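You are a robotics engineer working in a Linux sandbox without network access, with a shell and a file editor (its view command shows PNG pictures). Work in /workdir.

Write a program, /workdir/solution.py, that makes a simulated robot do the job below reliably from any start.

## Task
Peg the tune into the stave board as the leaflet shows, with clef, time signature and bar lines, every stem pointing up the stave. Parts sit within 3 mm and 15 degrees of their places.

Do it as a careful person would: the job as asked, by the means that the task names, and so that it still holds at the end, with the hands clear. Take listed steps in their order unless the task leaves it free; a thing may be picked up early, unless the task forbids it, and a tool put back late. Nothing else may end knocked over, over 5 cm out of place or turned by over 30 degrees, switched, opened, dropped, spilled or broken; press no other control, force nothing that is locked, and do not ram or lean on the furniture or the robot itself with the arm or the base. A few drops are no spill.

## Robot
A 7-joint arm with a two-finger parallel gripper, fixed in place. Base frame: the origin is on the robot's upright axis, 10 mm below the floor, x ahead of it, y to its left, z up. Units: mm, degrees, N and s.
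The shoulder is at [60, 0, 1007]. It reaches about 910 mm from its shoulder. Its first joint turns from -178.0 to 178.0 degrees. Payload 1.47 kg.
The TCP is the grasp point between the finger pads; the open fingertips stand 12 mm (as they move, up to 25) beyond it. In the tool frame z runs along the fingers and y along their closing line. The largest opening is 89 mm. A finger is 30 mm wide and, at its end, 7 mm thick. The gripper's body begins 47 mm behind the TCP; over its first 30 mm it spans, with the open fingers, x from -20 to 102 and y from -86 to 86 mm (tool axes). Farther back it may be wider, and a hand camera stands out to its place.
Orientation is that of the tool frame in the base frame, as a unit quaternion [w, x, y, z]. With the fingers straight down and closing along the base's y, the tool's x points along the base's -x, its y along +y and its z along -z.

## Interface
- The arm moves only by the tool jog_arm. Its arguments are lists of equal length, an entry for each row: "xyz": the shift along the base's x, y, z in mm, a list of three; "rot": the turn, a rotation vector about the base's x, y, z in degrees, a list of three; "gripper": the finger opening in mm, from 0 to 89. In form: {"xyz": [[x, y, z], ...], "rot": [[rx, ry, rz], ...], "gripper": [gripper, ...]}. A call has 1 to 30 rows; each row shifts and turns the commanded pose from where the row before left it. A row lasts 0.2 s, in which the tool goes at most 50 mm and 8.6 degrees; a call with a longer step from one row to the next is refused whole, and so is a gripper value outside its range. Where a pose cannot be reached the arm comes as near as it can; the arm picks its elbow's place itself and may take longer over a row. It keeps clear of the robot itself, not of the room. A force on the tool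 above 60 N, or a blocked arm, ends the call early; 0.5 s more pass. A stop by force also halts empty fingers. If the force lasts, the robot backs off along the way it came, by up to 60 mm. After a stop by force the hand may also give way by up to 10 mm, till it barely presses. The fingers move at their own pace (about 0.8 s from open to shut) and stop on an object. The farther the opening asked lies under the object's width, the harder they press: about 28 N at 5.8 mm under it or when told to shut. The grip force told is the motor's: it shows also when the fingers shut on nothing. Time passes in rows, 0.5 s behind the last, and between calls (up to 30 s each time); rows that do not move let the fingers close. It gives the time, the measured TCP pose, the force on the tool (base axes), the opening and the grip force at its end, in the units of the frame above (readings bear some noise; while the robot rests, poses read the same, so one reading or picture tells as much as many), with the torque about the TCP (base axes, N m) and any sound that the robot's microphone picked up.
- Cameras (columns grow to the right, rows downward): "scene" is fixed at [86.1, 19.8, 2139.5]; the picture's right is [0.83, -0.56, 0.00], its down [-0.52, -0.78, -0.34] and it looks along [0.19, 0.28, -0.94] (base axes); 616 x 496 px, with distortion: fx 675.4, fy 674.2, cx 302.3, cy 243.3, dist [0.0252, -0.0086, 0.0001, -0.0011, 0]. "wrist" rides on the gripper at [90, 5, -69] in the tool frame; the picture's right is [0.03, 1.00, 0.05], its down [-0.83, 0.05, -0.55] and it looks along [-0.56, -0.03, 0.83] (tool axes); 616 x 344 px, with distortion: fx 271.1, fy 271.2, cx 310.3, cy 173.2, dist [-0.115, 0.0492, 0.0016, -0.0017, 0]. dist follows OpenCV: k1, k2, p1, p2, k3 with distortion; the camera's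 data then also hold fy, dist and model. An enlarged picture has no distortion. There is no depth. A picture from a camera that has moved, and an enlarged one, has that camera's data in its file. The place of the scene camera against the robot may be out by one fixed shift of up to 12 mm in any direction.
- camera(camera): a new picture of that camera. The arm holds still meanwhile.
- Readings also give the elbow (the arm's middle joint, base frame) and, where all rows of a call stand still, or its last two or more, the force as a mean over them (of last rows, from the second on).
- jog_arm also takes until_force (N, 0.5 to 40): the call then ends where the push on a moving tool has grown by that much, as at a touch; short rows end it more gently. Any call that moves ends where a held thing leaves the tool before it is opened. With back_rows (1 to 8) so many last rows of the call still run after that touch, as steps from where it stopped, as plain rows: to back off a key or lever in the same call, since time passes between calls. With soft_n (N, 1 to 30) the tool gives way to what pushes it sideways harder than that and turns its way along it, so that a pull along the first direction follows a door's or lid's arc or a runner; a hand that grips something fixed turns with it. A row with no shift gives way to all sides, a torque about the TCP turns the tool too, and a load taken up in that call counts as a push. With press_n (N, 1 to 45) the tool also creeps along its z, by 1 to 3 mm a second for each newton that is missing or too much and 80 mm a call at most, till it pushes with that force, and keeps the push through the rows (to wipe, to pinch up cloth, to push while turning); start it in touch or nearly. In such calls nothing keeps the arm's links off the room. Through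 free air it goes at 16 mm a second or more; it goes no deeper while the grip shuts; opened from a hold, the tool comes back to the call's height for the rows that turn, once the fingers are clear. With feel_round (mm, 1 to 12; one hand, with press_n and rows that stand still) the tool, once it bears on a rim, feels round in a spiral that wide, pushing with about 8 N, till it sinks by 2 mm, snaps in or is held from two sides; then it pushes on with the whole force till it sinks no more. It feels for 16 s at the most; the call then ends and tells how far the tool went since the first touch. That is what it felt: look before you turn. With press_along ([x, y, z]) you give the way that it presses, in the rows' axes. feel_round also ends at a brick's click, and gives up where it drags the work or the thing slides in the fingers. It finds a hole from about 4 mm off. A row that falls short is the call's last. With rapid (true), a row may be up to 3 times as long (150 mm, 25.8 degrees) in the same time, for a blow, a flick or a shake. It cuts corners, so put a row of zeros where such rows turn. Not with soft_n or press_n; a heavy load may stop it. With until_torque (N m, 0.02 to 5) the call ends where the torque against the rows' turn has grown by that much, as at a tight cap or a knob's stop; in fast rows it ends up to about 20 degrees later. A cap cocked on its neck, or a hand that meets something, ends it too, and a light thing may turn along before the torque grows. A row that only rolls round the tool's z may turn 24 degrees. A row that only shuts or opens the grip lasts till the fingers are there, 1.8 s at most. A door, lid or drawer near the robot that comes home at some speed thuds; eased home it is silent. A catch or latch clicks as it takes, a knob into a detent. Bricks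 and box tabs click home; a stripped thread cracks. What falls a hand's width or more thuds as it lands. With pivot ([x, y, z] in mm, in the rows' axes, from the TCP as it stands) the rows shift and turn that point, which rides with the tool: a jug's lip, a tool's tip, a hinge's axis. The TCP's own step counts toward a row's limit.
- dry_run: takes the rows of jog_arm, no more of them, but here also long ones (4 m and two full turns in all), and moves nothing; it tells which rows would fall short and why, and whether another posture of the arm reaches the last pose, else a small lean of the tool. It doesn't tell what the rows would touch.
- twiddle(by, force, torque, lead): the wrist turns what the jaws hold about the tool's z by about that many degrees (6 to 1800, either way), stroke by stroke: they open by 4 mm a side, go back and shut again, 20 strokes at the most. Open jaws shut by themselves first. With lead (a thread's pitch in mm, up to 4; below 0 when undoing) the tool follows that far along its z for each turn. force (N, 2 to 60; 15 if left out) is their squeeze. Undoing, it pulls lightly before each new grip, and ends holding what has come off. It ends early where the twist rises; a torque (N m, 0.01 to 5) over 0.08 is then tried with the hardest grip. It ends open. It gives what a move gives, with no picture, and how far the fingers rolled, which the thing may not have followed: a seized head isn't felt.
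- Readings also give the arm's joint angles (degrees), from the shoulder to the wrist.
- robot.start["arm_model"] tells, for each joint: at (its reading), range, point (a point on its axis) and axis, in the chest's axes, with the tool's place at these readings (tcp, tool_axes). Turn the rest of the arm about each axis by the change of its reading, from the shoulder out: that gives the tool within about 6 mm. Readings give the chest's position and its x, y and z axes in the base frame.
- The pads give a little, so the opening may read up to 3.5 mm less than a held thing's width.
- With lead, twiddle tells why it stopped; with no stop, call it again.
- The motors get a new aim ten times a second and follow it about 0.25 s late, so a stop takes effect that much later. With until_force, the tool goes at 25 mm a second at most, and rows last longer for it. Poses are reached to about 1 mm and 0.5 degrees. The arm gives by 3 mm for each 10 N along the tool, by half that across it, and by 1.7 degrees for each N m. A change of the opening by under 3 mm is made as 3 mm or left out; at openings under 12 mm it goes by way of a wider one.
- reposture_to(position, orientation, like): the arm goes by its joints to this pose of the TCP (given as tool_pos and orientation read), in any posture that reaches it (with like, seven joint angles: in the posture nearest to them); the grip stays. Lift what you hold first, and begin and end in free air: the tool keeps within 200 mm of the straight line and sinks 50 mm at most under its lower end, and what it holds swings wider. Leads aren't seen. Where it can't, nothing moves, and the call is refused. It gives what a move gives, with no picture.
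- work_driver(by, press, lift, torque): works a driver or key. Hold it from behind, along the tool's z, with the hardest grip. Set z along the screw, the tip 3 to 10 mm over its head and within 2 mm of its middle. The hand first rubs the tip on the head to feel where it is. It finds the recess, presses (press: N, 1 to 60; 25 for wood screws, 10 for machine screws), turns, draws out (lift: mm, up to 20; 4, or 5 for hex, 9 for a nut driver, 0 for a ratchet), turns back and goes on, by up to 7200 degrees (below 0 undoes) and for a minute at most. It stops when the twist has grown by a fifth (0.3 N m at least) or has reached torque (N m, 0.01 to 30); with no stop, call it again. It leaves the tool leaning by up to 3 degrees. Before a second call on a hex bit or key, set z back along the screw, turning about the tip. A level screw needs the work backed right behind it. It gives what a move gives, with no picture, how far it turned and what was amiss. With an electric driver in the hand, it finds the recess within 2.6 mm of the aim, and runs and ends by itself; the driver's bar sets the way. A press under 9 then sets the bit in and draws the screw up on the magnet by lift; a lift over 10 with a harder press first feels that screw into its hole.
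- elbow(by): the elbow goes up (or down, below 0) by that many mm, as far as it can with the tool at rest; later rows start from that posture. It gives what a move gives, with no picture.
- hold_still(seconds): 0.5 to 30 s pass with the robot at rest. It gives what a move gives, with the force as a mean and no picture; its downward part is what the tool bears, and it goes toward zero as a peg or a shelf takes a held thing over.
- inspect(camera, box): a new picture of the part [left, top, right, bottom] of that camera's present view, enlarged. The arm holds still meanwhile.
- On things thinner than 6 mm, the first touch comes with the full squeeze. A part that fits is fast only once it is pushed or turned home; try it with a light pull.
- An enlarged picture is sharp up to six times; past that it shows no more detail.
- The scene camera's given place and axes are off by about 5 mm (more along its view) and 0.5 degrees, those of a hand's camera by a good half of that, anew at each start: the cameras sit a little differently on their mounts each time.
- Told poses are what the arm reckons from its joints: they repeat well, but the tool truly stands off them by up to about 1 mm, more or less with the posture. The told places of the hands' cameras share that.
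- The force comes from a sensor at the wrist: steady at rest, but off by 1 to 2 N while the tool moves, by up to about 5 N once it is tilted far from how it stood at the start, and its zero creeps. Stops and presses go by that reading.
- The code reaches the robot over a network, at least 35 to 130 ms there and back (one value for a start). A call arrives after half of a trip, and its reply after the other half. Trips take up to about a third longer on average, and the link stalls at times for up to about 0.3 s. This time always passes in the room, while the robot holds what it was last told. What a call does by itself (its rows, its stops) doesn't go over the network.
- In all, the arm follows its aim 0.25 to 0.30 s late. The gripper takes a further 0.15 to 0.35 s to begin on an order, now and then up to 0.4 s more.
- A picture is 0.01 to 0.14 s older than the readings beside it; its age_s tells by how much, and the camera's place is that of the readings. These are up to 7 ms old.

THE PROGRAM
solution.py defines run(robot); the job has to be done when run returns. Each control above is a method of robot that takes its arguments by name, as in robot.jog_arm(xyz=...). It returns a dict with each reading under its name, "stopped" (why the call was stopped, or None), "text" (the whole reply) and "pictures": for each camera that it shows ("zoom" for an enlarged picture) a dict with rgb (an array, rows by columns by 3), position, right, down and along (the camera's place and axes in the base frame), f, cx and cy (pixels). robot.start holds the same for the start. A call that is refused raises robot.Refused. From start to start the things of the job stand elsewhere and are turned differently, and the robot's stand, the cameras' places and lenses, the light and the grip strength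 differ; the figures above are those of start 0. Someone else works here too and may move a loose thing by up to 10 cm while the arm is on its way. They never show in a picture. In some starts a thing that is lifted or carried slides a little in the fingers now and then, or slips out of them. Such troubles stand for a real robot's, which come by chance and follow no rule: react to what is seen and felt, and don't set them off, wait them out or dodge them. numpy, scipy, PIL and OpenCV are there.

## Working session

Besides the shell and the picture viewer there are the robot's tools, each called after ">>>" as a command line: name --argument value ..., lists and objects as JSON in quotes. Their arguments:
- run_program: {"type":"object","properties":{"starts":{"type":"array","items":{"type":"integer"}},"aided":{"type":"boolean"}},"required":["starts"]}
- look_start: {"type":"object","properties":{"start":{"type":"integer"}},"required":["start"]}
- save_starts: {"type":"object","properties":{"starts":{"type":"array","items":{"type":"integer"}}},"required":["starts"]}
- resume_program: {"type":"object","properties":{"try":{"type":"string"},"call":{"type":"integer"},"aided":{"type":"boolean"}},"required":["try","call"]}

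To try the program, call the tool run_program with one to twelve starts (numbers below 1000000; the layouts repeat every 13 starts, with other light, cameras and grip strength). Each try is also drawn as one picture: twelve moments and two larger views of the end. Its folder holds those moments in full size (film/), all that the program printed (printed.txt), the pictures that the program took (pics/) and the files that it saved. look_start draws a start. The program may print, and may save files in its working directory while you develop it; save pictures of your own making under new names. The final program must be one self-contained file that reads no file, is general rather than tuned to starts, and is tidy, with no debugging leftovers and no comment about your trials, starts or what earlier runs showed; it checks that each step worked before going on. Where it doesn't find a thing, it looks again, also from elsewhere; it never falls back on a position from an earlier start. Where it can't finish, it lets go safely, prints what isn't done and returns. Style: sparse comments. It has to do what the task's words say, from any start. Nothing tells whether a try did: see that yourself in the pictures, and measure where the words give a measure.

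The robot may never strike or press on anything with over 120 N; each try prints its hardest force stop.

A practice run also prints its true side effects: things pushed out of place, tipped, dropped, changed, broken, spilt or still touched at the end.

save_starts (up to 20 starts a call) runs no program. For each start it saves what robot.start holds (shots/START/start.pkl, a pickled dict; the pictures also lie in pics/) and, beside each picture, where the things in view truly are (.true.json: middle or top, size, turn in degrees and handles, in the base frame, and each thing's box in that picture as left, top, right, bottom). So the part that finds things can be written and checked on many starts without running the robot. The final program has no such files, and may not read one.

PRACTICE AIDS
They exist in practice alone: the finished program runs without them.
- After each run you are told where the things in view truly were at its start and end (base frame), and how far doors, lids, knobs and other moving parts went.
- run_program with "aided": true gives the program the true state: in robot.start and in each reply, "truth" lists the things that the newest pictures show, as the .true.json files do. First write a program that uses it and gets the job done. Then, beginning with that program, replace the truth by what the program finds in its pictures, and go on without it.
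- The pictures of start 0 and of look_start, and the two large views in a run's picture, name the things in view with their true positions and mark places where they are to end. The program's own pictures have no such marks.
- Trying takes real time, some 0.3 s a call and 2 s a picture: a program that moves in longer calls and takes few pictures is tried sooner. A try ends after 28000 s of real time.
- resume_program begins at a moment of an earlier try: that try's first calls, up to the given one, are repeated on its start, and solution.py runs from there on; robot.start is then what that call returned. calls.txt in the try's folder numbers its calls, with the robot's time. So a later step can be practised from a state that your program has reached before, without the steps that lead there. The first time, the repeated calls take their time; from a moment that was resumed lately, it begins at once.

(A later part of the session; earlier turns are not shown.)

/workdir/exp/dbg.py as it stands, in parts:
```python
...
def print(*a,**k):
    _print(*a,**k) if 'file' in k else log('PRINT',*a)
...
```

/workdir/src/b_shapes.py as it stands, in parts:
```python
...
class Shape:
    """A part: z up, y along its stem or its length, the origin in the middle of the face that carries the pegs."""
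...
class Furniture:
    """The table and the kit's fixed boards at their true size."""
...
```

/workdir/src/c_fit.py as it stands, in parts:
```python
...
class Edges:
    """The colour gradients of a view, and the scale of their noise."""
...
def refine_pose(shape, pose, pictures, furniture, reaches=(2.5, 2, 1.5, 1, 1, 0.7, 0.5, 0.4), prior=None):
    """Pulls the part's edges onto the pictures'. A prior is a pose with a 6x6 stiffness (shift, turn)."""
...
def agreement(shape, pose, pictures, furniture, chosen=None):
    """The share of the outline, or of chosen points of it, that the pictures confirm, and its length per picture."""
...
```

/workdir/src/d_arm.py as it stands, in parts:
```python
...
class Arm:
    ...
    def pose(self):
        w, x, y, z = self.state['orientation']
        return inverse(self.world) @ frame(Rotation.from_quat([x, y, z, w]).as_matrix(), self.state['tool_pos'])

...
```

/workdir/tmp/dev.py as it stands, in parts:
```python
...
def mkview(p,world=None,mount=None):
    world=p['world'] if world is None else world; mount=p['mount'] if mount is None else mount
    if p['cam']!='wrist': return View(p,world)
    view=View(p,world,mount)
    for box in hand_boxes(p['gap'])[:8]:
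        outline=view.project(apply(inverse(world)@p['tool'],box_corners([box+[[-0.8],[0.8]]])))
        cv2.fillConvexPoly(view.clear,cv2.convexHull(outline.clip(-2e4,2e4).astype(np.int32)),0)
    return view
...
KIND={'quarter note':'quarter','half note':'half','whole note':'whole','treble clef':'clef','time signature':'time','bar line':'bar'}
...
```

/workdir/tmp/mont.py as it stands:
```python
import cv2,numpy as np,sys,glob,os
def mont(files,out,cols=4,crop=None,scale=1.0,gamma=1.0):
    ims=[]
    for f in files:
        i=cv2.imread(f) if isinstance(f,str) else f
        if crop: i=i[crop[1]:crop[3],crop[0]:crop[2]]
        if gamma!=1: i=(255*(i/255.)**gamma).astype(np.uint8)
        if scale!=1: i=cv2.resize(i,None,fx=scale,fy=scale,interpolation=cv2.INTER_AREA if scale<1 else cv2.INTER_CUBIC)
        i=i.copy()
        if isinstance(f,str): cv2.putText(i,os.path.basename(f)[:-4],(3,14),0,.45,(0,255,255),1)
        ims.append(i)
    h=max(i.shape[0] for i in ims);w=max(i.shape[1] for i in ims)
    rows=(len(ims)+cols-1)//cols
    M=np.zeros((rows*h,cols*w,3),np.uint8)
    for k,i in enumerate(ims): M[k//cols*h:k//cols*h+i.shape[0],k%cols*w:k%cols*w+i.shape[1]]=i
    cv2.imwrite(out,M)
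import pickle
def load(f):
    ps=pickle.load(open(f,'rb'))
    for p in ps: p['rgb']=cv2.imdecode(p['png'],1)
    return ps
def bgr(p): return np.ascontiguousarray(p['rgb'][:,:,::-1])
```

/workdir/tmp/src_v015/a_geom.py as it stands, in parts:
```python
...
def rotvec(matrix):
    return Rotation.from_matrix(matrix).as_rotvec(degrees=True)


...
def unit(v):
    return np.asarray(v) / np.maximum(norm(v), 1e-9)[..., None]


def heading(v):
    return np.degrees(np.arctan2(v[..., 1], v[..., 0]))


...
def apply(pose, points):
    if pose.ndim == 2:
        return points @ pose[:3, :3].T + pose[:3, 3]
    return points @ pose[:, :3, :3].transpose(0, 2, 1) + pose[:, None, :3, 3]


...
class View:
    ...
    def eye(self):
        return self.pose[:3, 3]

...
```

```bash
cd /workdir && cat src/h_hand.py src/i_job.py exp/rec.py exp/dbg.py
```

```text
# ---------------------------------------------------------------- moving one part

HOVER = 24.


class Errand:
    """Takes a part to its target, checking each step. Keeps the part's pose up to date."""

    def __init__(self, bench, part, transfer):
        self.bench, self.arm, self.part, self.transfer = bench, bench.arm, part, transfer
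        self.opening = opening_for(transfer.width)
        self.origin, self.held = part.pose, None

    def run(self):
        """Tells whether the part was seen at its target afterwards."""
        try:
            self.take()
            self.bench.travel(shifted(self.aim(self.transfer.target), HOVER * Z))
            self.lower()
        except Trouble:
            self.put_back()
            raise
        finally:
            self.let_go()
        return self.see([self.transfer.target])

    def see(self, guesses, view=None):
        """Updates the part's pose from one picture; tells whether it was seen."""
        shape = self.part.shape
        view = view or self.arm.picture(around=self.surroundings(guesses[0]))
        share, pose = track_part(shape, guesses, view, self.bench.furniture)
        self.part.pose = pose if share > 0.66 else guesses[0]
        return share > 0.66

    def surroundings(self, pose):
        corners = self.part.shape.vertices
        return apply(pose, corners + 9 * unit(corners - corners.mean(0)))

    def take_aim(self):
        """The tool's goal, from a picture that shows whether the part has slid in the fingers or the tray has."""
        arm, target, scale = self.arm, self.transfer.target, self.bench.scale
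        self.bench.check_hold()
        holes = patch(target[:3, 3], 42 * self.transfer.into_board)
        expected, middle = arm.pose @ self.held, self.part.shape.middle
        view = arm.picture(around=np.concatenate([self.surroundings(expected), holes]))
        pads = arm.pose @ frame(at=apply(self.held, middle).clip(-20, 20))
        slides = np.array([frame(rot(turn * Y), (x, 0, z)) for turn in (0, -15, 15, -35, 35)
                           for x in (0, -5, 5) for z in (0, -5, 5)])
        self.see(pads @ slides @ inverse(pads) @ expected, view)
        slide = inverse(expected) @ self.part.pose
        if norm(apply(slide, middle) - middle) > 1.4 or norm(rotvec(slide[:3, :3])) > 7:
            self.hold(self.held @ slide)
        dots, pixels = find_dots(view, scale, 5)
        if len(dots) >= 7 and self.transfer.into_board:
            drift = np.median(view.on_level(pixels, 0) - DOTS[dots] * scale, 0)
            target = shifted(target, drift * min(norm(drift), 1))
        goal = self.aim(target)
        if hand_distance(goal, target @ self.transfer.grip) > 40 or np.isinf(self.bench.strain(goal[None])[0]):
            raise Trouble('the part has turned in the fingers')
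        return goal

    def hold(self, held):
        self.held, self.bench.cargo = held, apply(held, self.part.shape.vertices)

    def take(self):
        arm, part, transfer = self.arm, self.part, self.transfer
        tool, corners = part.pose @ transfer.grip, part.shape.vertices
        contact = apply(transfer.grip, 20 * Z)
        arm.opening = self.opening
        self.bench.travel(tool @ frame(at=-BACK * Z))
        known = self.see([part.pose]) or part.remeasured
        if not known or norm(apply(part.pose, corners) - apply(self.origin, corners)).max() > 4:
            raise Trouble('the part has moved')
        tool = shifted(tool, 0.7 * (apply(part.pose, contact) - apply(self.origin, contact)))
        if arm.move(tool @ frame(at=-3 * Z), 5, until_force=4):
            arm.settle(tool)
        if arm.miss(tool) > 3:
            raise Trouble('the fingers met something')
        arm.grip(transfer.width - 6)
        if not max(transfer.width - 3.5, 1.2) < arm.gap < transfer.width + 3:
            raise Trouble('the fingers did not shut on the part')
        held = inverse(arm.pose) @ part.pose
        self.hold(shifted(held, -apply(held, contact) * Y))
        arm.move(shifted(arm.pose, 16 * Z), 4, until_force=25)
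        self.bench.check_hold()

    def aim(self, target):
        """The tool's pose that puts the held part on a target. Slight turns in the fingers are left as they are."""
        shape = self.part.shape
        goal = target @ inverse(self.held)
        if norm(rotvec(self.held[:3, :3] @ self.transfer.grip[:3, :3])) < (5 if shape.kind in NOTES else 0):
            goal = target @ self.transfer.grip
        key = -shape.peg_length * Z if self.transfer.seated else shape.middle
        return shifted(goal, apply(target, key) - apply(goal @ self.held, key))

    def lower(self):
        """Sets the part down, or leads its pegs into their holes."""
        arm, transfer = self.arm, self.transfer
        for _ in range(2):
            goal = self.take_aim()
            above = shifted(goal, (self.part.shape.peg_length + 3) * Z)
            arm.settle(above, 0.7 if transfer.seated else 2)
            idle = arm.force[2]
            arm.move(shifted(goal, transfer.short * Z), 1.5, until_force=5 if transfer.seated else 3)
            entered = not transfer.seated or self.insert(goal)
            self.bench.check_hold()
            if entered:
                if arm.force[2] - idle > 1.5:
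                    arm.move(shifted(arm.pose, 0.3 * (arm.force[2] - idle) * Z))
                return
            arm.move(shifted(goal, HOVER * Z), 5)
        raise Trouble('the peg did not find its hole')

    def insert(self, goal):
        """Helps a peg that has stopped on its hole's rim. Feeling round comes last, as it can drag the tray along."""
        arm, rim = self.arm, goal[2, 3] + self.part.shape.peg_length
        touch = arm.pose[2, 3]
        deep = max(touch - 3.5, rim - 3.5, goal[2, 3] + self.transfer.short + 0.8)
        for force, options in ((4, {}), (9, {}), (8, {'feel_round': 2.5})):
            while arm.pose[2, 3] > deep and (force == 4 or touch < rim + 2.5):
                self.bench.check_hold()
                if arm.press(force, **options) < 0.7 or options:
                    break
        return arm.pose[2, 3] <= deep

    def put_back(self):
        if self.held is not None:
            with contextlib.suppress(Trouble):
                self.bench.check_hold()
                self.bench.travel(shifted(self.origin @ self.transfer.grip, HOVER * Z))
                self.arm.move(self.origin @ self.transfer.grip, 2, until_force=3)

    def let_go(self):
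        arm = self.arm
        if self.held is not None:
            self.part.pose = arm.pose @ self.held
        self.held, self.bench.cargo = None, np.zeros((0, 3))
        arm.grip(self.opening)
        arm.move(arm.pose @ frame(at=-BACK * Z), 10, rest=1)


# ---------------------------------------------------------------- the job

NAMES = {'quarter': 'quarter note', 'half': 'half note', 'whole': 'whole note', 'clef': 'clef',
         'time': 'time signature', 'bar': 'bar line'}
GOOD, PASSABLE = 4.5, 1.
PATIENCE = 5000


class Slot:
    """A part's place in the board."""

    def __init__(self, number, kind, place):
        self.name, self.kind = f'the {NAMES[kind]} in column {number}', kind
        self.poses = frame(rot(np.outer((0, 180) if kind in ('whole', 'bar') else (0,), Z)), place)

    def holds(self, part):
        turns = norm(rotvec(self.poses[:, :3, :3] @ part.pose[:3, :3].T))
        pose, centre = self.poses[turns.argmin()], np.ptp(part.shape.vertices, axis=0) / 2 + part.shape.vertices.min(0)
        off = max(norm(apply(pose, point) - apply(part.pose, point)) for point in (0 * Z, centre))
        return part.shape.kind == self.kind and turns.min() < 8 and off < 2


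class Job:
    def __init__(self, robot):
        self.bench = Bench(robot)
        self.slots, self.stock, self.grips = [], None, {}

    @property
    def open_slots(self):
        return [slot for slot in self.slots if not any(slot.holds(part) for part in self.stock.parts)]

    def is_placed(self, part):
        return any(slot.holds(part) for slot in self.slots)

    def read_tune(self):
        """Reads the leaflet from several places, till two readings agree."""
        corners, readings = leaflet_points(0, (-290, 290), (0, 300)).reshape(-1, 3), []
        for offset in ((0, -290, 340), (90, -300, 290), (-90, -260, 380), (0, -350, 250), (140, -250, 350),
                       (-140, -330, 300), (0, -220, 400)):
            with contextlib.suppress(Trouble):
                tune = read_leaflet(self.bench.look(corners, np.array(offset), 90))
                if tune and tune in readings:
                    return tune
                readings.append(tune)
        raise Trouble('the leaflet could not be read')

    def prepare(self):
        bench = self.bench
        bench.find_board()
        notes, slots = iter(self.read_tune()), []
        for number, (kind, x) in enumerate(COLUMNS, 1):
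            kind, row = next(notes) if kind == 'note' else (kind, None)
            y = PAIR_ROWS.mean() if row is None else PITCH_ROWS[row]
            slots.append(Slot(number, kind, np.array([x, y, 0]) * bench.scale))
        # From the right, so that a slanting hand has room; the clef needs the room of the time signature.
        self.slots, self.stock = slots[:1:-1] + slots[:2], Stock(bench, [slot.kind for slot in slots])
        self.grips = {kind: Grips(shape) for kind, shape in self.stock.shapes.items()}
        self.stock.search()
        self.stock.search(thorough=True)

    def route(self, part, slot, others, daring, detours=True):
        """The next transfer that takes a part towards a slot, and the merit of the worst step on that way."""
        planner = Planner(self.bench, part, self.grips[slot.kind], others, daring)
        direct = planner.best(slot.poses, np.zeros(len(slot.poses)), True)
        best = direct.merit, direct
        standing = part.pose[2, 2] > 0.97 and self.bench.furniture.pegged(part.shape, part.pose).any()
        if best[0] < GOOD and not (standing and best[0] > PASSABLE):
            spare = planner.to_spare_seat()
            best = max(best, (spare.merit - 1.5 - 4 * standing, spare), key=lambda option: option[0])
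        for detour in planner.to_rack_top() if detours and best[0] < GOOD - 1 else ():
            if np.isfinite(detour.merit):
                laid = Part(part.shape, detour.target)
                onward = max(self.route(laid, slot, others, 0, False)[0], 3 * (part.overturned and not laid.overturned))
                merit = min(detour.merit + 2, onward) - 1 - 0.3 * part.moves
                best = max(best, (merit, detour), key=lambda option: option[0])
            if best[0] > GOOD:
                break
        return best

    def choose(self):
        """The part to move next, and its transfer."""
        stock = self.stock
        free = sorted((part for part in stock.parts if not self.is_placed(part) and part.moves < 12),
                      key=lambda part: (part.moves > 4, -part.moves, not part.leans, -part.middle[0]))
        slots = self.open_slots
        if any(slot.kind == 'clef' for slot in slots):
            slots = [slot for slot in slots if slot.kind != 'time']
        for daring, least in ((0, PASSABLE), (2, -3), (8, -30)):
            tried = set()
            for slot in slots:
                best = least, None, None
                for part in free:
                    others = stock.others(part)
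                    if part.shape.kind == slot.kind and part not in tried and best[0] < GOOD - 1.5 * (part.moves == 0):
                        if Part(part.shape, slot.poses[0]).gap_to(others) > 0.5:
                            tried.add(part)
                            best = max(best, (*self.route(part, slot, others, daring), part), key=lambda o: o[0])
                if best[1]:
                    return best[2], best[1]
        return None, None

    def move(self, part, transfer):
        """Makes a transfer and finds out where the part is then; tells whether it was let go at its target."""
        stock, start = self.stock, part.pose
        part.moves += 1
        self.bench.skyline = max([HEAD_HEIGHT] + [other.top for other in stock.others(part)])
        try:
            seen, done = Errand(self.bench, part, transfer).run(), True
        except Trouble as trouble:
            print(f'Another go at a {NAMES[part.shape.kind]}: {trouble}.')
            seen = done = False
        part.remeasured = False
        if not seen:
            part.snags += [start @ transfer.grip, transfer.target @ transfer.grip]
        if not done or transfer.seated and (not seen or norm((part.pose - transfer.target)[:2, 3]) > 1):
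            stock.follow_board()
            seen = False
        if not seen or part.shape.kind in GLYPHS or transfer.into_board and not self.is_placed(part):
            lacking = stock.missing
            stock.relocate(part)
            if stock.missing - lacking:
                stock.search()
        return done

    def work(self):
        stock, failures, searches, reviewed = self.stock, 0, 0, False
        while self.bench.arm.state['time_s'] < PATIENCE:
            part, transfer = self.choose()
            if part:
                failures, reviewed = 0 if self.move(part, transfer) else failures + 1, False
                if failures % 4 == 2:
                    stock.review()
                    stock.search()
            elif not reviewed:
                stock.review()
                reviewed = True
            elif not self.open_slots:
                return
            elif stock.missing and searches < 4:
                stock.search(thorough=searches % 2 == 1)
                searches += 1
            else:
                raise Trouble('a part is missing' if stock.missing else 'a part cannot be grasped')
        raise Trouble('too many attempts have failed')

    def withdraw(self):
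        arm = self.bench.arm
        arm.grip(arm.gap + 7)
        arm.move(self.bench.raised(arm.pose, 150))


def run(robot):
    job = Job(robot)
    try:
        job.prepare()
        job.work()
        print('The tune is pegged in.')
    except (Trouble, robot.Refused) as trouble:
        print(f'Stopped: {trouble}. Not pegged in:', ', '.join(slot.name for slot in job.open_slots) or 'the tune')
    job.withdraw()

import pickle, time, traceback, sys
np.set_printoptions(suppress=True, precision=2, linewidth=200)
CAP=2800; T0=time.time(); PICS=[]; CALLS=[]; LOGF=[]
def log(*a):
    if not LOGF: LOGF.append(open('log.txt','w'))
    print(*a,file=LOGF[0],flush=True)
class Spy:
    def __init__(s,robot):
        s.r=robot; s.start=robot.start; s.Refused=robot.Refused; s.last=robot.start; s.tag=''; s.bench=None; s.verbose=False; s.n=0; s.truth=None
    def __getattr__(s,name):
        f=getattr(s.r,name)
        def call(**kw):
            s.n+=1
            if s.last['time_s']>CAP or time.time()-T0>CAP*2: raise RuntimeError('dev cap')
            try: r=f(**kw)
            except s.Refused as e:
                log('   #%d REFUSED'%s.n,name,e); raise
            if name in('camera','inspect'):
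                p=dict(next(iter(r['pictures'].values()))); p['png']=cv2.imencode('.png',p.pop('rgb'))[1]
                a=s.bench.arm
                p.update(tag=s.tag,cam=kw['camera'],truth=r.get('truth'),tool=a.world@a.pose,gap=a.gap,world=a.world,mount=a.mount,scale=s.bench.scale,n=s.n,q=s.last['joint angles'])
                PICS.append(p); s.truth=r.get('truth')
            elif name!='dry_run':
                s.last=r; CALLS.append((s.n,name,kw,r['text']))
                extra=[l for l in r['text'].split('\n') if not l.startswith(('time_s','tool_pos','orientation','contact_force','wrist_torque','finger_','joint','elbow','chest','stopped in row','mean force','stops so far'))]
                stop=(r['stopped'] or '').replace("the force on the tool changed by as much as was asked; the commanded pose now lies on the row's line, as far along as the tool got",'touch')
                if s.verbose or extra or stop or name=='reposture_to':
                    W=s.bench.arm.world
                    log('   #%d'%s.n,name[:4],r['time_s'],{k:(np.round(v,2).tolist()) for k,v in kw.items() if k not in('xyz','rot','gripper','like','orientation','position')} or '',apply(inverse(W),np.array(r['tool_pos'])),'F',(np.array(r['contact_force'])@W[:3,:3]).round(1),'gap',r['finger_gap'],r['finger_force'],np.round(r['joint angles']).astype(int).tolist(),extra or '',stop)
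            return r
        return call
def dump(extra=None):
    pickle.dump(PICS,open('pics.pkl','wb')); pickle.dump(CALLS,open('calls.pkl','wb'))
    if extra is not None: pickle.dump(extra,open('extra.pkl','wb'))
def desc(t,part):
    if t.grip is None: return '--'
    a=part.pose@t.grip; b=t.target@t.grip
    f=lambda T:angle_between(T[:3,2],-Z)*(1 if T[2,0]>=0 else -1)
    return 'm%.1f w%.1f phi%d %d>%d sh%.1f x%d,%d'%(t.merit,t.width,heading(t.grip[:3,1]),f(a),f(b),t.short,*t.target[:2,3])

# ======== development instrumentation
SPY=[]
KIND={'quarter note':'quarter','half note':'half','whole note':'whole','treble clef':'clef','time signature':'time','bar line':'bar'}
def pdesc(p):
    if p is None: return 'None'
    return '%s(%.0f,%.0f,%.0f) t%.0f y%.0f u%.0f'%(p.shape.kind[:2],*p.middle,angle_between(p.pose[:3,2],Z),heading(p.pose[:3,0]) if p.pose[2,2]>.5 else heading(p.pose[:3,2]),heading(p.pose[2,:3]))
def terr(p):
    spy=SPY[0]
    if p is None or not spy.truth: return ''
    W=spy.bench.arm.world; c=apply(p.pose,(p.shape.vertices.min(0)+p.shape.vertices.max(0))/2)
    ts=[(apply(inverse(W),np.array(t['centre']))-c,t) for t in spy.truth if t['name'] in KIND]
    if not ts: return ' T:none'
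    d,t=min(ts,key=lambda e:norm(e[0])); dt=t['tilt']-angle_between(p.pose[:3,2],Z)
    bad=KIND[t['name']]!=p.shape.kind or norm(d)>2.2 or abs(dt)>5
    return ' !!T:%s %s dt%.0f'%(KIND[t['name']][:2],d.round(1),dt) if bad else ' ok'
def hook(cls,name,after=None,before=None):
    f=getattr(cls,name)
    def g(self,*a,**k):
        spy=SPY[0]; old=spy.tag; spy.tag=name; t0=time.process_time(); n0=spy.n
        ctx=before(self,*a,**k) if before else None
        try: r=f(self,*a,**k)
        except Trouble as e:
            if not getattr(e,'told',0): log('  TROUBLE',name,'#%d'%spy.n,e); e.told=1
            raise
        finally: spy.tag=old
        if after: after(self,r,ctx,time.process_time()-t0,*a,**k)
        return r
    setattr(cls,name,g)
hook(Bench,'calibrate',lambda b,r,c,t:log('fine',b.arm.world[:3,3],heading(b.arm.world[:3,0]).round(1),round(b.scale,4),b.arm.mount[:3,3],b.arm.state['time_s']))
hook(Bench,'travel'); hook(Bench,'follow_board',lambda b,r,c,t:log(' board #%d'%SPY[0].n,inverse(r)[:2,3],'%.2f'%-heading(r[:3,0])))
hook(Arm,'press',lambda a,r,c,t,f,**k:log('  press',f,k or '','%.1f'%r))
hook(Job,'read_tune',lambda j,r,c,t:log('tune',' '.join(k[0]+str(x) for k,x in r)))
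RECS=[]
hook(Stock,'recognise',lambda s,r,c,t,*a:RECS.append('%s%+.2f'%(r[1].shape.kind[:2] if r[1] else '-',r[0])))
def _ex(s,r,c,t,near,*a,**k):
    log(' exam #%d'%SPY[0].n,near.round().astype(int),' '.join(RECS),'->',pdesc(r)+terr(r),'%.0fs'%t); RECS.clear()
    if r is not None: PICS[-1]['fit']=(r.shape.kind,r.pose)
hook(Stock,'examine',_ex)
hook(Stock,'search',lambda s,r,c,t,*a,**k:log('searched',a,k,'missing',dict(s.missing),'t',s.bench.arm.state['time_s']))
STATES=[]
def _ch(j,r,c,t):
    STATES.append((SPY[0].n,j.bench.arm.world,j.bench.arm.mount,j.bench.scale,[(p.shape.kind,p.pose,p.moves) for p in j.stock.parts],[(s.kind,s.poses[0,:3,3]) for s in j.slots]))
    log('CHOOSE #%d t%.0f open%d'%(SPY[0].n,j.bench.arm.state['time_s'],len(j.open_slots)),pdesc(r[0]),r[0] and 'mv%d '%r[0].moves+('SEAT ' if r[1].seated else 'LAY ')+desc(r[1],r[0]),'%.0fs'%t)
hook(Job,'choose',_ch)
_track=track_part; LAST=[0]
def track_part(shape,guesses,view,furniture):
    r=_track(shape,guesses,view,furniture); LAST[0]=r[0]; PICS[-1]['fit']=(shape.kind,r[1]); PICS[-1]['guess']=guesses[0]; return r
def _see(e,r,c,t,guesses,view=None):
    R=e.arm.pose[:3,:3] if e.held is not None else np.eye(3)
    log('  see%s #%d %.2f'%('H' if e.held is not None else ' ',SPY[0].n,LAST[0]),((e.part.middle-apply(guesses[0],e.part.shape.middle))@R).round(1),(rotvec(e.part.pose[:3,:3]@guesses[0][:3,:3].T)@R).round().astype(int),'gap',e.arm.gap,terr(e.part))
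hook(Errand,'see',_see)
hook(Errand,'take'); hook(Errand,'run')
hook(Errand,'lower',lambda e,r,c,t:log('  low h%.1f'%(e.arm.pose[2,3]-e.aim(e.transfer.target)[2,3]),'F',e.arm.force.round(1)))
SH=[]; _agr=agreement
def agreement(shape,pose,*a):
    r=_agr(shape,pose,*a)
    if SPY[0].tag=='review': SH.append('%s%.2f%s'%(shape.kind[0],r[0],'' if abs(wrap(heading(pose[:3,0]),180))<3 else '/y%.0f'%wrap(heading(pose[:3,0]),180)))
    return r
def _rev(j,r,c,t):
    log('REVIEW open',[s.name for s in JOB[0].open_slots][:3],' '.join(SH)); SH.clear()
hook(Stock,'review',_rev)
_init=Job.__init__; JOB=[]
def _jinit(self,robot):
    _init(self,robot); robot.bench=self.bench; JOB.append(self)
Job.__init__=_jinit
_print=print
def print(*a,**k):
    _print(*a,**k) if 'file' in k else log('PRINT',*a)
_run=run
def run(robot):
    spy=Spy(robot); SPY.append(spy); t0=time.time()
    try: _run(spy)
    except Exception as e: _print(repr(e)); log(traceback.format_exc())
    finally:
        j=JOB[0]; log('END calls',spy.n,'pics',len(PICS),'t',j.bench.arm.state['time_s'],'cpu %.0f real %.0f rss %d'%(time.process_time(),time.time()-t0,__import__('resource').getrusage(0).ru_maxrss/1024))
        dump(dict(states=STATES,world=j.bench.arm.world,scale=j.bench.scale,slots=[(s.kind,s.poses[0,:3,3]) for s in j.slots]))
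```

```bash
cd /workdir && head -60 runs/017_start55/log.txt | cut -c1-200; cat tmp/show.py
```

```text
   #2 jog_ 5.0  [ 51.81 -94.12 366.77] F [ 0.3 -0.3  0. ] gap 88.7 0.1 [127, -104, -36, 116, -89, 140, -176] ['out of reach, approached as far as the arm can: row 9 (row 9: joint 7 at its end (1 is at
   #4 jog_ 8.9  [ 56.39 -58.7  266.71] F [-0.  -0.1 -0.1] gap 88.7 0.1 [127, -104, -36, 116, -89, 140, -175] ['out of reach, approached as far as the arm can: row 3 (row 3: joint 7 at its end (1 is at
   #6 repo 16.5  [ 56.21 -99.81 266.21] F [ 0.1 -0.3 -0.1] gap 88.7 0.1 [-4, -22, 0, 131, 0, 63, 127]  
fine [558.04  30.1  754.95] -88.7 0.936 [-0.61  0.96 -0.83] 59.9
tune q3 q3 q3 q4 h5 h4 q3 q5 q4 q4 w3
 exam #68 [-342  -19   -4] --1.00 -> None 4s
 exam #74 [-304  -19   -4] ba+0.23 -> ba(-305,-19,0) t1 y0 u179 ok 4s
 exam #80 [-270  -19   -4] ba+0.25 -> ba(-270,-19,0) t0 y0 u151 ok 4s
 exam #86 [290 -19  -4] --1.00 -> None 4s
 exam #92 [342 -19  -4] ba+0.08 -> ba(347,-11,-0) t1 y47 u9 ok 4s
 exam #104 [ 400 -132  -12] cl+0.25 cl+0.26 cl+0.26 -> cl(359,-128,-7) t16 y-99 u-36 ok 14s
 exam #112 [-386   82  -12] ti+0.05 -> ti(-368,72,-8) t91 y63 u0 ok 3s
 exam #124 [384   2 -12] qu+0.04 qu+0.04 qu+0.11 qu+0.11 -> qu(384,3,-17) t64 y174 u180 ok 10s
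 exam #131 [-418  -58  -12] qu+0.13 -> qu(-420,-59,-19) t90 y142 u-179 ok 2s
 exam #137 [-350 -222  -12] qu+0.17 -> qu(-348,-220,-3) t18 y112 u-107 ok 2s
 exam #144 [  54 -218  -12] qu+0.11 -> qu(53,-219,-10) t93 y145 u-172 ok 2s
 exam #152 [-172 -232  -12] qu+0.06 -> qu(-171,-233,-18) t101 y-92 u-177 ok 2s
 exam #158 [-406 -184  -12] ha+0.08 -> ha(-407,-184,-18) t91 y-121 u165 ok 2s
 exam #165 [206 -94 -12] qu+0.11 -> qu(210,-96,-11) t90 y62 u167 ok 2s
 exam #172 [310  28 -12] ha+0.05 ha+0.05 -> ha(311,26,-11) t92 y-55 u-179 ok 5s
 exam #180 [ 136 -250  -12] qu+0.13 -> qu(144,-254,-19) t91 y-118 u170 ok 2s
   #183 elbo 388.8 {'by': 67.44} [-278.73  -15.28  113.25] F [-1.  -0.6 -0.9] gap 88.7 0.1 [174, -54, -133, 72, -6, 86, -62] ['out of reach, approached as far as the arm can: row 1'] 
   #186 elbo 392.6 {'by': 30.31} [-340.91 -121.36  142.55] F [-1.1 -0.7 -0.8] gap 88.7 0.0 [174, -27, -117, 110, -41, 65, -22] ['out of reach, approached as far as the arm can: row 1'] 
 exam #190 [-346  -90  -12] wh+0.14 -> wh(-344,-93,-2) t1 y62 u125 ok 2s
 exam #199 [ -38 -242  -12] qu+0.12 -> qu(-42,-252,-19) t90 y-68 u168 ok 2s
searched () {} missing {} t 419.9
searched () {'thorough': True} missing {} t 419.9
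CHOOSE #199 t420 open16 wh(-344,-93,-2) t1 y62 u125 mv0 SEAT m10.3 w13.7 phi-69 0>0 sh0.0 x205,-23 1s
   #201 elbo 431.1 {'by': 42.08} [-342.43  -92.32   79.05] F [-1.  -0.7 -0.6] gap 20.9 0.1 [175, -36, -125, 108, -36, 55, 73] ['out of reach, approached as far as the arm can: row 1'] 
  see  #203 0.86 [0.1 0.1 1. ] [0 0 0] gap 20.9  ok
  seeH #211 0.84 [-0.  -0.   0.1] [ 1 -1  0] gap 13.9  ok
   #215 jog_ 452.5 {'until_force': 5} [205.32 -23.01  36.85] F [-1.1 -0.9 -0.6] gap 13.9 16.5 [133, -25, -152, 119, -18, 40, 62]  stopped in row 6: touch
  press 4  0.0
  press 9  0.7
   #218 jog_ 473.6 {'press_n': 8, 'press_along': [0, 0, -1], 'feel_round': 2.5} [205.19 -24.41  25.15] F [5.6 4.5 7.2] gap 13.9 17.2 [129, -27, -148, 120, -23, 38, 65] ['the tool went since the first 
  press 8 {'feel_round': 2.5} 11.0
  low h-1.9 F [-0.1  0.1  5.4]
  see  #222 0.21 [0. 0. 0.] [0 0 0] gap 21.2  !!T:wh [-5.9 -3.3  0.3] dt0
 board #229 [-4.97 -1.93] -0.38
 exam #241 [205 -23   7] wh+0.02 wh+0.02 wh+0.02 wh+0.02 -> wh(205,-24,7) t3 y-175 u119 ok 10s
CHOOSE #241 t511 open15 ba(347,-11,-0) t1 y47 u9 mv0 SEAT m10.3 w4.7 phi0 1>0 sh0.0 x179,4 1s
  see  #244 0.34 [0. 0. 0.] [0 0 0] gap 12.5  !!T:ba [ 5.1  4.  -0.2] dt-1
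  TROUBLE take #244 the part has moved
PRINT Another go at a bar line: the part has moved.
 board #253 [-0.2  -0.06] -0.02
 exam #259 [347 -11   0] --1.00 --1.00 -> None 5s
 exam #291 [-350 -200  -12] qu+0.13 -> qu(-348,-198,-11) t91 y119 u-180 ok 3s
 exam #298 [ 314 -190  -12] --1.00 --1.00 -> None 10s
 exam #305 [ 332 -154  -12] --1.00 --1.00 -> None 9s
 exam #311 [302 -42 -12] --1.00 --1.00 -> None 10s
   #313 elbo 662.7 {'by': 33.58} [-294.27  -34.67  140.65] F [-1.2 -1.1 -0.3] gap 88.7 0.0 [170, -38, -129, 92, -12, 68, 11] ['out of reach, approached as far as the arm can: row 1'] 
   #316 elbo 666.5 {'by': 28.87} [-331.62 -117.78  129.25] F [-0.9 -1.  -0.3] gap 88.7 0.0 [171, -27, -113, 117, -54, 60, 23] ['out of reach, approached as far as the arm can: row 1'] 
 exam #320 [-328  -48  -12] --1.00 --1.00 -> None 9s
 exam #327 [-288  -34  -12] --1.00 --1.00 -> None 9s
 exam #334 [304   4 -12] --1.00 --1.00 -> None 9s
   #336 elbo 728.3 {'by': 36.0} [-293.19   26.02  140.15] F [-1.3 -1.  -0.5] gap 88.7 0.1 [174, -50, -129, 73, -19, 78, 7] ['out of reach, approached as far as the arm can: row 1'] 
   #339 elbo 732.1 {'by': 40.97} [-331.73  -56.67  130.15] F [-1.1 -1.  -0.2] gap 88.7 0.1 [175, -34, -119, 107, -56, 62, 13] ['out of reach, approached as far as the arm can: row 1'] 
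 exam #343 [-330   10  -12] --1.00 --1.00 -> None 10s
 exam #350 [-324 -170  -12] --1.00 --1.00 -> None 9s
 exam #357 [-324 -142  -12] --1.00 --1.00 -> None 9s
exec(open('/workdir/tmp/dev.py').read())
ims=[]; cache={}
for a in sys.argv[1:]:
    run,ns=a.split(':')
    ps=cache.setdefault(run,None) or pickle.load(open(f'runs/{run}/pics.pkl','rb'))
    for n in map(int,ns.split(',')):
        i=max(k for k,p in enumerate(ps) if p['n']<=n); p=ps[i]; p['rgb']=cv2.imdecode(p['png'],1)
        fit=next((q['fit'] for q in ps[i:i+3] if 'fit' in q),None)
        v=mkview(p); im=draw(v,[(Shape(fit[0],p['scale']),fit[1])] if fit else [])
        cv2.putText(im,str(p['n']),(5,20),0,.7,(0,255,255),2); ims.append(im)
    del ps
mont(ims,'tmp/m1.png',3,scale=.8 if len(ims)>3 else 1)
```

```bash
cd /workdir && head -50 runs/017_start59/log.txt | cut -c1-200
```

```text
fine [460.   500.58 741.92] -48.3 0.9328 [ 0.   -1.31  5.24] 52.2
tune q3 q3 q3 q4 h5 h4 q3 q5 q4 q4 w3
 exam #62 [-340  -19   -4] --1.00 -> None 4s
   #66 elbo 121.1 {'by': 205.35} [-352.12 -112.88  101.98] F [0.5 0.7 0.2] gap 88.8 0.0 [-60, -113, 44, 60, 95, 97, 26] ['out of reach, approached as far as the arm can: row 1'] 
   #68 jog_ 123.3  [-328.53 -100.67  114.68] F [-0.1  0.3  0.3] gap 88.8 0.0 [-58, -116, 46, 76, 109, 99, 46] ["out of reach, approached as far as the arm can: row 7 (row 7: the arm would meet the rob
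   #70 REFUSED reposture_to it found no way there; nothing moved
   #71 repo 131.1  [-328.66  -99.76  261.48] F [0.1 0.2 0.2] gap 88.8 0.0 [89, 36, 1, 66, -31, 70, 86]  
 exam #74 [-303  -19   -4] --1.00 -> None 4s
 exam #80 [-269  -19   -4] ba+0.09 -> ba(-269,-19,-1) t0 y180 u10 ok 4s
 exam #93 [289 -19  -4] cl+0.02 cl+0.02 cl+0.08 cl+0.08 -> cl(289,-18,-1) t1 y180 u-9 ok 19s
 exam #99 [340 -19  -4] --1.00 -> None 4s
 exam #111 [-424 -126  -12] ti-0.06 --1.00 ti+0.12 ti+0.12 -> ti(-398,-137,-7) t8 y-115 u93 ok 20s
 exam #117 [-242 -234  -12] --1.00 -> None 3s
 exam #123 [-398    4  -12] qu+0.09 -> qu(-398,5,-19) t90 y143 u-7 ok 3s
 exam #136 [ 268 -230  -12] qu-0.05 --1.00 qu-0.08 --1.00 -> None 15s
 exam #149 [-168 -106  -12] qu+0.04 qu+0.04 qu-0.01 qu-0.01 -> None 14s
 exam #161 [   8 -212  -12] ha-0.02 ha-0.03 ha-0.06 ha+0.00 -> ha(7,-210,-9) t90 y118 u-179 ok 13s
 exam #173 [-120  -84  -12] qu+0.01 --1.00 qu+0.01 --1.00 -> qu(-117,-79,-11) t91 y83 u-180 ok 14s
 exam #187 [ 384 -144  -12] ha-0.03 ha-0.03 ha-0.04 ha-0.04 -> None 14s
 exam #199 [-104 -222  -12] qu-0.02 --1.00 qu+0.01 qu+0.00 -> qu(-106,-220,-10) t91 y156 u-168 ok 13s
 exam #213 [ 378 -238  -12] qu+0.03 qu+0.02 qu+0.12 qu+0.11 -> qu(377,-240,-18) t92 y-123 u-180 !!T:qu [ 0.2 -1.1 -2. ] dt-2 14s
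 exam #225 [-398  -54  -12] wh-0.00 wh-0.00 wh-0.01 wh-0.01 -> None 14s
 exam #231 [340 -60 -12] --1.00 -> None 3s
 exam #243 [336  22 -12] ba+0.06 ba-0.03 ba-0.03 -> None 9s
 exam #249 [358 -44 -12] --1.00 -> None 3s
 exam #255 [298 -76 -12] --1.00 -> None 3s
 exam #268 [ 198 -226  -12] qu-0.04 qu-0.04 qu+0.05 qu+0.05 -> qu(197,-234,-20) t180 y51 u96 ok 14s
 exam #275 [-242 -234  -12] --1.00 qu+0.05 -> qu(-241,-236,-16) t59 y75 u-179 ok 10s
 exam #287 [-168 -106  -12] qu+0.03 qu+0.03 qu-0.04 qu-0.04 -> None 17s
 exam #299 [ 268 -230  -12] qu-0.06 --1.00 --1.00 --1.00 -> None 17s
 exam #311 [ 384 -144  -12] ha-0.05 ha-0.05 ha-0.09 ha-0.08 -> None 18s
 exam #323 [-398  -54  -12] wh-0.03 wh-0.03 wh-0.05 wh-0.05 -> None 16s
 exam #335 [340 -60 -12] ba-0.02 --1.00 --1.00 --1.00 -> None 17s
 exam #347 [336  22 -12] ba+0.14 ba-0.04 ba-0.04 -> None 10s
 exam #354 [358 -44 -12] --1.00 --1.00 -> None 9s
 exam #360 [298 -76 -12] --1.00 --1.00 -> None 9s
 exam #366 [-422 -146  -12] --1.00 --1.00 -> None 8s
 exam #372 [-288  -64  -12] --1.00 --1.00 -> None 9s
 exam #378 [250 -70 -12] --1.00 --1.00 -> None 9s
 exam #384 [-260  -66  -12] --1.00 --1.00 -> None 8s
 exam #390 [-330  -64  -12] --1.00 --1.00 -> None 9s
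 exam #396 [184 112 -12] --1.00 --1.00 -> None 9s
searched () {} missing {'quarter': 2, 'bar': 2, 'half': 1, 'whole': 1} t 1080.1
 exam #444 [-340  -19   -4] --1.00 --1.00 -> None 11s
 exam #450 [-303  -19   -4] ba+0.16 -> ba(-304,-19,-0) t0 y180 u-2 ok 4s
 exam #457 [340 -19  -4] --1.00 --1.00 -> None 11s
 exam #463 [-224    5    4] --1.00 --1.00 -> None 12s
 exam #469 [-194    5    4] --1.00 --1.00 -> None 11s
 exam #475 [-45   5   4] --1.00 --1.00 -> None 10s
 exam #482 [37  5  4] --1.00 --1.00 -> None 11s
```

```bash
cd /workdir && cat tmp/dev.py | head -60; python3 tmp/show.py 017_start59:145,147,149,183,185,187,221,223,225
```

```text
import sys,pickle,os,json,time,glob; sys.path.insert(0,'/workdir/tmp')
from mont import mont,load,bgr
exec(''.join(open(f).read() for f in sorted(glob.glob('/workdir/src/*.py'))))
np.set_printoptions(suppress=True, precision=2, linewidth=170)
def mkview(p,world=None,mount=None):
    world=p['world'] if world is None else world; mount=p['mount'] if mount is None else mount
    if p['cam']!='wrist': return View(p,world)
    view=View(p,world,mount)
    for box in hand_boxes(p['gap'])[:8]:
        outline=view.project(apply(inverse(world)@p['tool'],box_corners([box+[[-0.8],[0.8]]])))
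        cv2.fillConvexPoly(view.clear,cv2.convexHull(outline.clip(-2e4,2e4).astype(np.int32)),0)
    return view
def draw(view,items,gamma=.6,crop=None,k=1):
    im=(255*(view.rgb[...,::-1]/255)**gamma).astype(np.uint8).copy()
    im[cv2.morphologyEx(view.clear,cv2.MORPH_GRADIENT,np.ones((2,2),np.uint8))>0]=(255,100,0)
    im=cv2.resize(im,None,fx=k,fy=k,interpolation=cv2.INTER_CUBIC)
    for (shape,pose),col in zip(items,[(0,255,0),(0,0,255),(255,0,255)]*9):
        i,w=visible_edges(shape,pose,view,Furniture(shape.scale))
        for u in view.project(apply(pose,shape.points[i])): cv2.circle(im,tuple(np.round(((u+.5)*k-.5)*16).astype(int)),12,col,-1,cv2.LINE_AA,4)
    if crop:
        shape,pose=items[0]; u=view.project(apply(pose,shape.vertices))*k; c=(u.min(0)+u.max(0))/2
        im=cv2.getRectSubPix(im,(crop,crop),tuple(map(float,c)))
    return im
KIND={'quarter note':'quarter','half note':'half','whole note':'whole','treble clef':'clef','time signature':'time','bar line':'bar'}
def recal(ps):
    c=[p for p in ps if p['tag'] in('calib',) or p['tag'][0]=='part']; w,s,m=ps[-1]['world'],ps[-1]['scale'],ps[-1]['mount']
    vs=[mkview(p,w,m) for p in c]; sg=[find_dots(v,s,6) for v in vs]
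    k=[i for i in range(len(vs)) if len(sg[i][0])>12]
    return adjust_board([vs[i] for i in k],[sg[i] for i in k],w,s,np.eye(4),True)
def compare(shape,pose,world,t):
    P=world@pose; c=apply(P,(shape.vertices.min(0)+shape.vertices.max(0))/2)
    return c-t['centre'],angle_between(P[:3,2],Z)-t['tilt'],wrap(heading(P[:3,0])-t['yaw'],360 if shape.kind in('quarter','half') else 180)
```

View /workdir/tmp/m1.png

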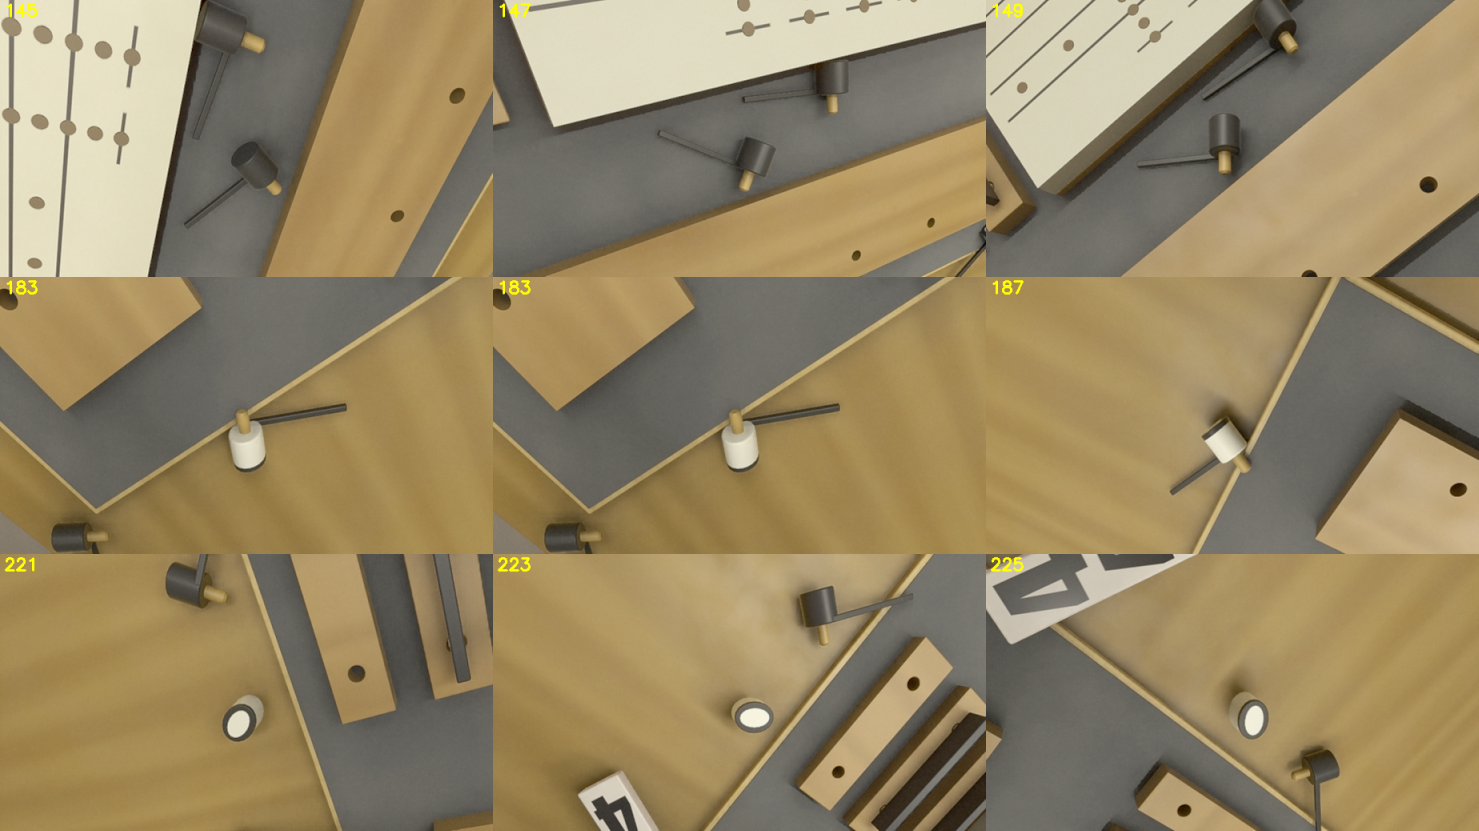

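```bash
cd /workdir && cat tmp/t_ex.py; cat > tmp/t_geo.py <<'EOF'
exec(open('/workdir/tmp/dev.py').read())
for run in sys.argv[1:]:
    ps=pickle.load(open(f'runs/{run}/pics.pkl','rb'))
    p=[p for p in ps if p['tag']=='examine'][0]
    print(run,'scale',p['scale'],'mount',p['mount'][:3,3],rotvec(p['mount'][:3,:3]),'world',p['world'][:3,3],heading(p['world'][:3,0]))
    for t in ps[1]['truth']:
        if t['name'] not in KIND: print('  ',{k:v for k,v in t.items() if k not in('box',)})
    k=0
    for i,p in enumerate(ps):
        if p['tag']=='examine' and 'fit' in p and k<14:
            k+=1
            g=ps[i-2:i+1]
            for q in g: q['rgb']=cv2.imdecode(q['png'],1)
            E=[Edges(mkview(q)) for q in g]; sh=Shape(p['fit'][0],p['scale']); F=Furniture(p['scale']); pose=p['fit'][1]
            out=[]
            for e in E:
                los=unit(apply(pose,sh.middle)-e.view.eye)
                K=np.zeros((6,6)); K[:3,:3]=1e3*np.outer(los,los); K[3:,3:]=1e7*np.eye(3)
                r=refine_pose(sh,pose,[e],Furniture(0.01),prior=(pose,K))
                out.append('%s %.2f>%.2f'%((r[:3,3]-pose[:3,3])@e.view.pose[:3,:2],agreement(sh,pose,[e],F)[0],agreement(sh,r,[e],F)[0]))
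            print(p['n'],p['fit'][0][:2],pose[:3,3].round(),' | '.join(out))
EOF
python3 tmp/t_geo.py 017_start59 017_start53 2>&1 | cut -c1-250
```

```text
exec(open('/workdir/tmp/dev.py').read())
import resource
rss=lambda: resource.getrusage(0).ru_maxrss//1024
print('rss',rss())
run=sys.argv[1]; ps=pickle.load(open(f'runs/{run}/pics.pkl','rb')); print('rss',rss())
for a in sys.argv[2:]:
    n,near,kinds=a.split(':'); near=np.array(eval(near),float)
    sel=[p for p in ps if p['n']<=int(n)][-3:]
    for p in sel: p['rgb']=cv2.imdecode(p['png'],1)
    pics=[Edges(mkview(p)) for p in sel]; sc=sel[0]['scale']
    for kind in kinds.split(','):
        for odd in (False,True):
            t=time.process_time(); e,s,pose=fit_part(Shape(kind,sc),pics,near,34 if kind in BLOCKS else 24,Furniture(sc),odd)
            print(n,kind,odd,'%.1f %.2f'%(e,s),pose[:3,3],'tilt %.0f yaw %.0f'%(angle_between(pose[:3,2],Z),heading(pose[:3,0])),'%.1fs'%(time.process_time()-t),'rss',rss())
017_start59 scale 0.9328136355643758 mount [ 0.   -1.31  5.24] [-0.23  0.11  0.07] world [460.   500.58 741.92] -48.33813640628448
80 ba [-269.  -19.   -8.] [-0.51  0.18] 0.52>0.66 | [0.18 0.88] 0.74>0.88 | [-0.1  -0.12] 0.86>0.88
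93 cl [288. -18.  -8.] [ 0.12 -0.43] 0.81>0.84 | [-0.22  0.04] 0.85>0.88 | [0.76 0.5 ] 0.43>0.78
111 ti [-397. -137.  -14.] [-0.14 -0.05] 0.90>0.91 | [-0.36  0.29] 0.63>0.90 | [0.62 0.04] 0.72>0.91
123 qu [-392.    0.  -19.] [-0.16  0.09] 0.63>0.63 | [-1.1   0.09] 0.54>0.65 | [ 0.   -0.29] 0.73>0.77
161 ha [  11. -216.   -9.] [0.09 0.24] 0.72>0.77 | [0.17 2.4 ] 0.44>0.77 | [ 0.13 -0.2 ] 0.64>0.69
173 qu [-118.  -87.  -10.] [-0.23  0.21] 0.65>0.69 | [-0.37  1.22] 0.43>0.58 | [ 0.36 -0.54] 0.59>0.68
199 qu [ -99. -223.  -10.] [-0.1   0.09] 0.69>0.70 | [0.41 0.76] 0.58>0.75 | [ 0.18 -0.87] 0.40>0.64
213 qu [ 381. -234.  -18.] [-0.12  0.18] 0.75>0.77 | [0.38 0.12] 0.55>0.67 | [-0.22 -0.45] 0.68>0.76
268 qu [ 197. -234.  -13.] [-0.08  0.15] 0.65>0.68 | [0.08 0.13] 0.75>0.76 | [-0.35 -0.8 ] 0.40>0.70
275 qu [-243. -242.  -20.] [-0.25  0.14] 0.77>0.80 | [ 0.11 -0.01] 0.65>0.66 | [-0.69 -1.21] 0.39>0.61
450 ba [-304.  -19.   -8.] [-0.32  0.14] 0.67>0.76 | [0.1  0.92] 0.74>0.86 | [-0.05 -0.1 ] 0.87>0.88
494 qu [-169. -112.  -10.] [-0.39 -0.75] 0.58>0.74 | [-0.06  0.2 ] 0.72>0.75 | [-0.21 -0.19] 0.54>0.59
557 wh [-394.  -52.  -18.] [-0.73 -0.36] 0.47>0.76 | [-0.33  0.17] 0.68>0.74 | [-0.17  0.23] 0.68>0.73
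665 qu [-380. -146.  -19.] [ 1.06 -1.37] 0.48>0.51 | [-1.69  0.78] 0.28>0.31 | [ 0.88 -1.13] 0.21>0.27
017_start53 scale 0.9476484669493288 mount [1.88 1.42 0.41] [0.1  0.19 0.37] world [444.5  385.33 750.58] -48.53963568116008
69 ba [-309.  -19.   -7.] [ 0.29 -0.28] 0.78>0.82 | [-0.06 -0.01] 0.87>0.87 | [-0.03  0.05] 0.86>0.87
75 ba [-273.  -19.   -7.] [ 0.03 -0.21] 0.81>0.81 | [-0.  0.] 0.87>0.87 | [0.05 0.06] 0.86>0.86
81 cl [293. -19.  -8.] [ 0.18 -0.05] 0.85>0.89 | [-0.09  0.08] 0.88>0.90 | [-0.07 -0.  ] 0.85>0.85
87 ba [346. -19.  -7.] [ 0.02 -0.21] 0.81>0.85 | [ 0.07 -0.09] 0.87>0.88 | [-0.21  0.13] 0.83>0.85
95 qu [  72. -218.   -9.] [ 0.04 -0.  ] 0.84>0.84 | [0.03 0.02] 0.74>0.74 | [ 0.12 -0.09] 0.67>0.68
101 qu [161. -96. -11.] [0.05 0.01] 0.80>0.81 | [-0.04  0.07] 0.71>0.72 | [-0.12 -0.4 ] 0.51>0.62
107 ti [-312. -105.  -10.] [0.01 0.04] 0.93>0.93 | [-0.19 -0.03] 0.87>0.89 | [ 0.15 -0.1 ] 0.88>0.90
113 qu [-377.    8.  -11.] [0.31 0.25] 0.50>0.55 | [ 0.06 -0.09] 0.65>0.66 | [0.02 0.08] 0.74>0.75
120 ha [ 270. -231.  -17.] [-0.   -0.05] 0.72>0.73 | [-0.08  0.  ] 0.76>0.77 | [ 0.16 -0.01] 0.69>0.71
126 qu [-330. -222.  -10.] [ 0.01 -0.09] 0.73>0.73 | [-0.04  0.08] 0.69>0.69 | [-0.03 -0.01] 0.74>0.75
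133 qu [ 370. -187.  -10.] [0.04 0.  ] 0.77>0.77 | [ 0.09 -0.13] 0.73>0.74 | [0.01 0.13] 0.69>0.71
140 wh [-404.  -50.  -17.] [-0.34 -0.2 ] 0.71>0.81 | [0.04 0.04] 0.69>0.70 | [ 0.34 -0.27] 0.70>0.81
147 qu [ 163. -228.  -10.] [0.14 0.05] 0.77>0.78 | [-0.02  0.05] 0.81>0.81 | [-0.31  0.01] 0.66>0.69
153 qu [ -28. -248.  -19.] [ 0.   -0.13] 0.72>0.73 | [-0.19  0.07] 0.62>0.64 | [ 0.04 -0.03] 0.71>0.71
```

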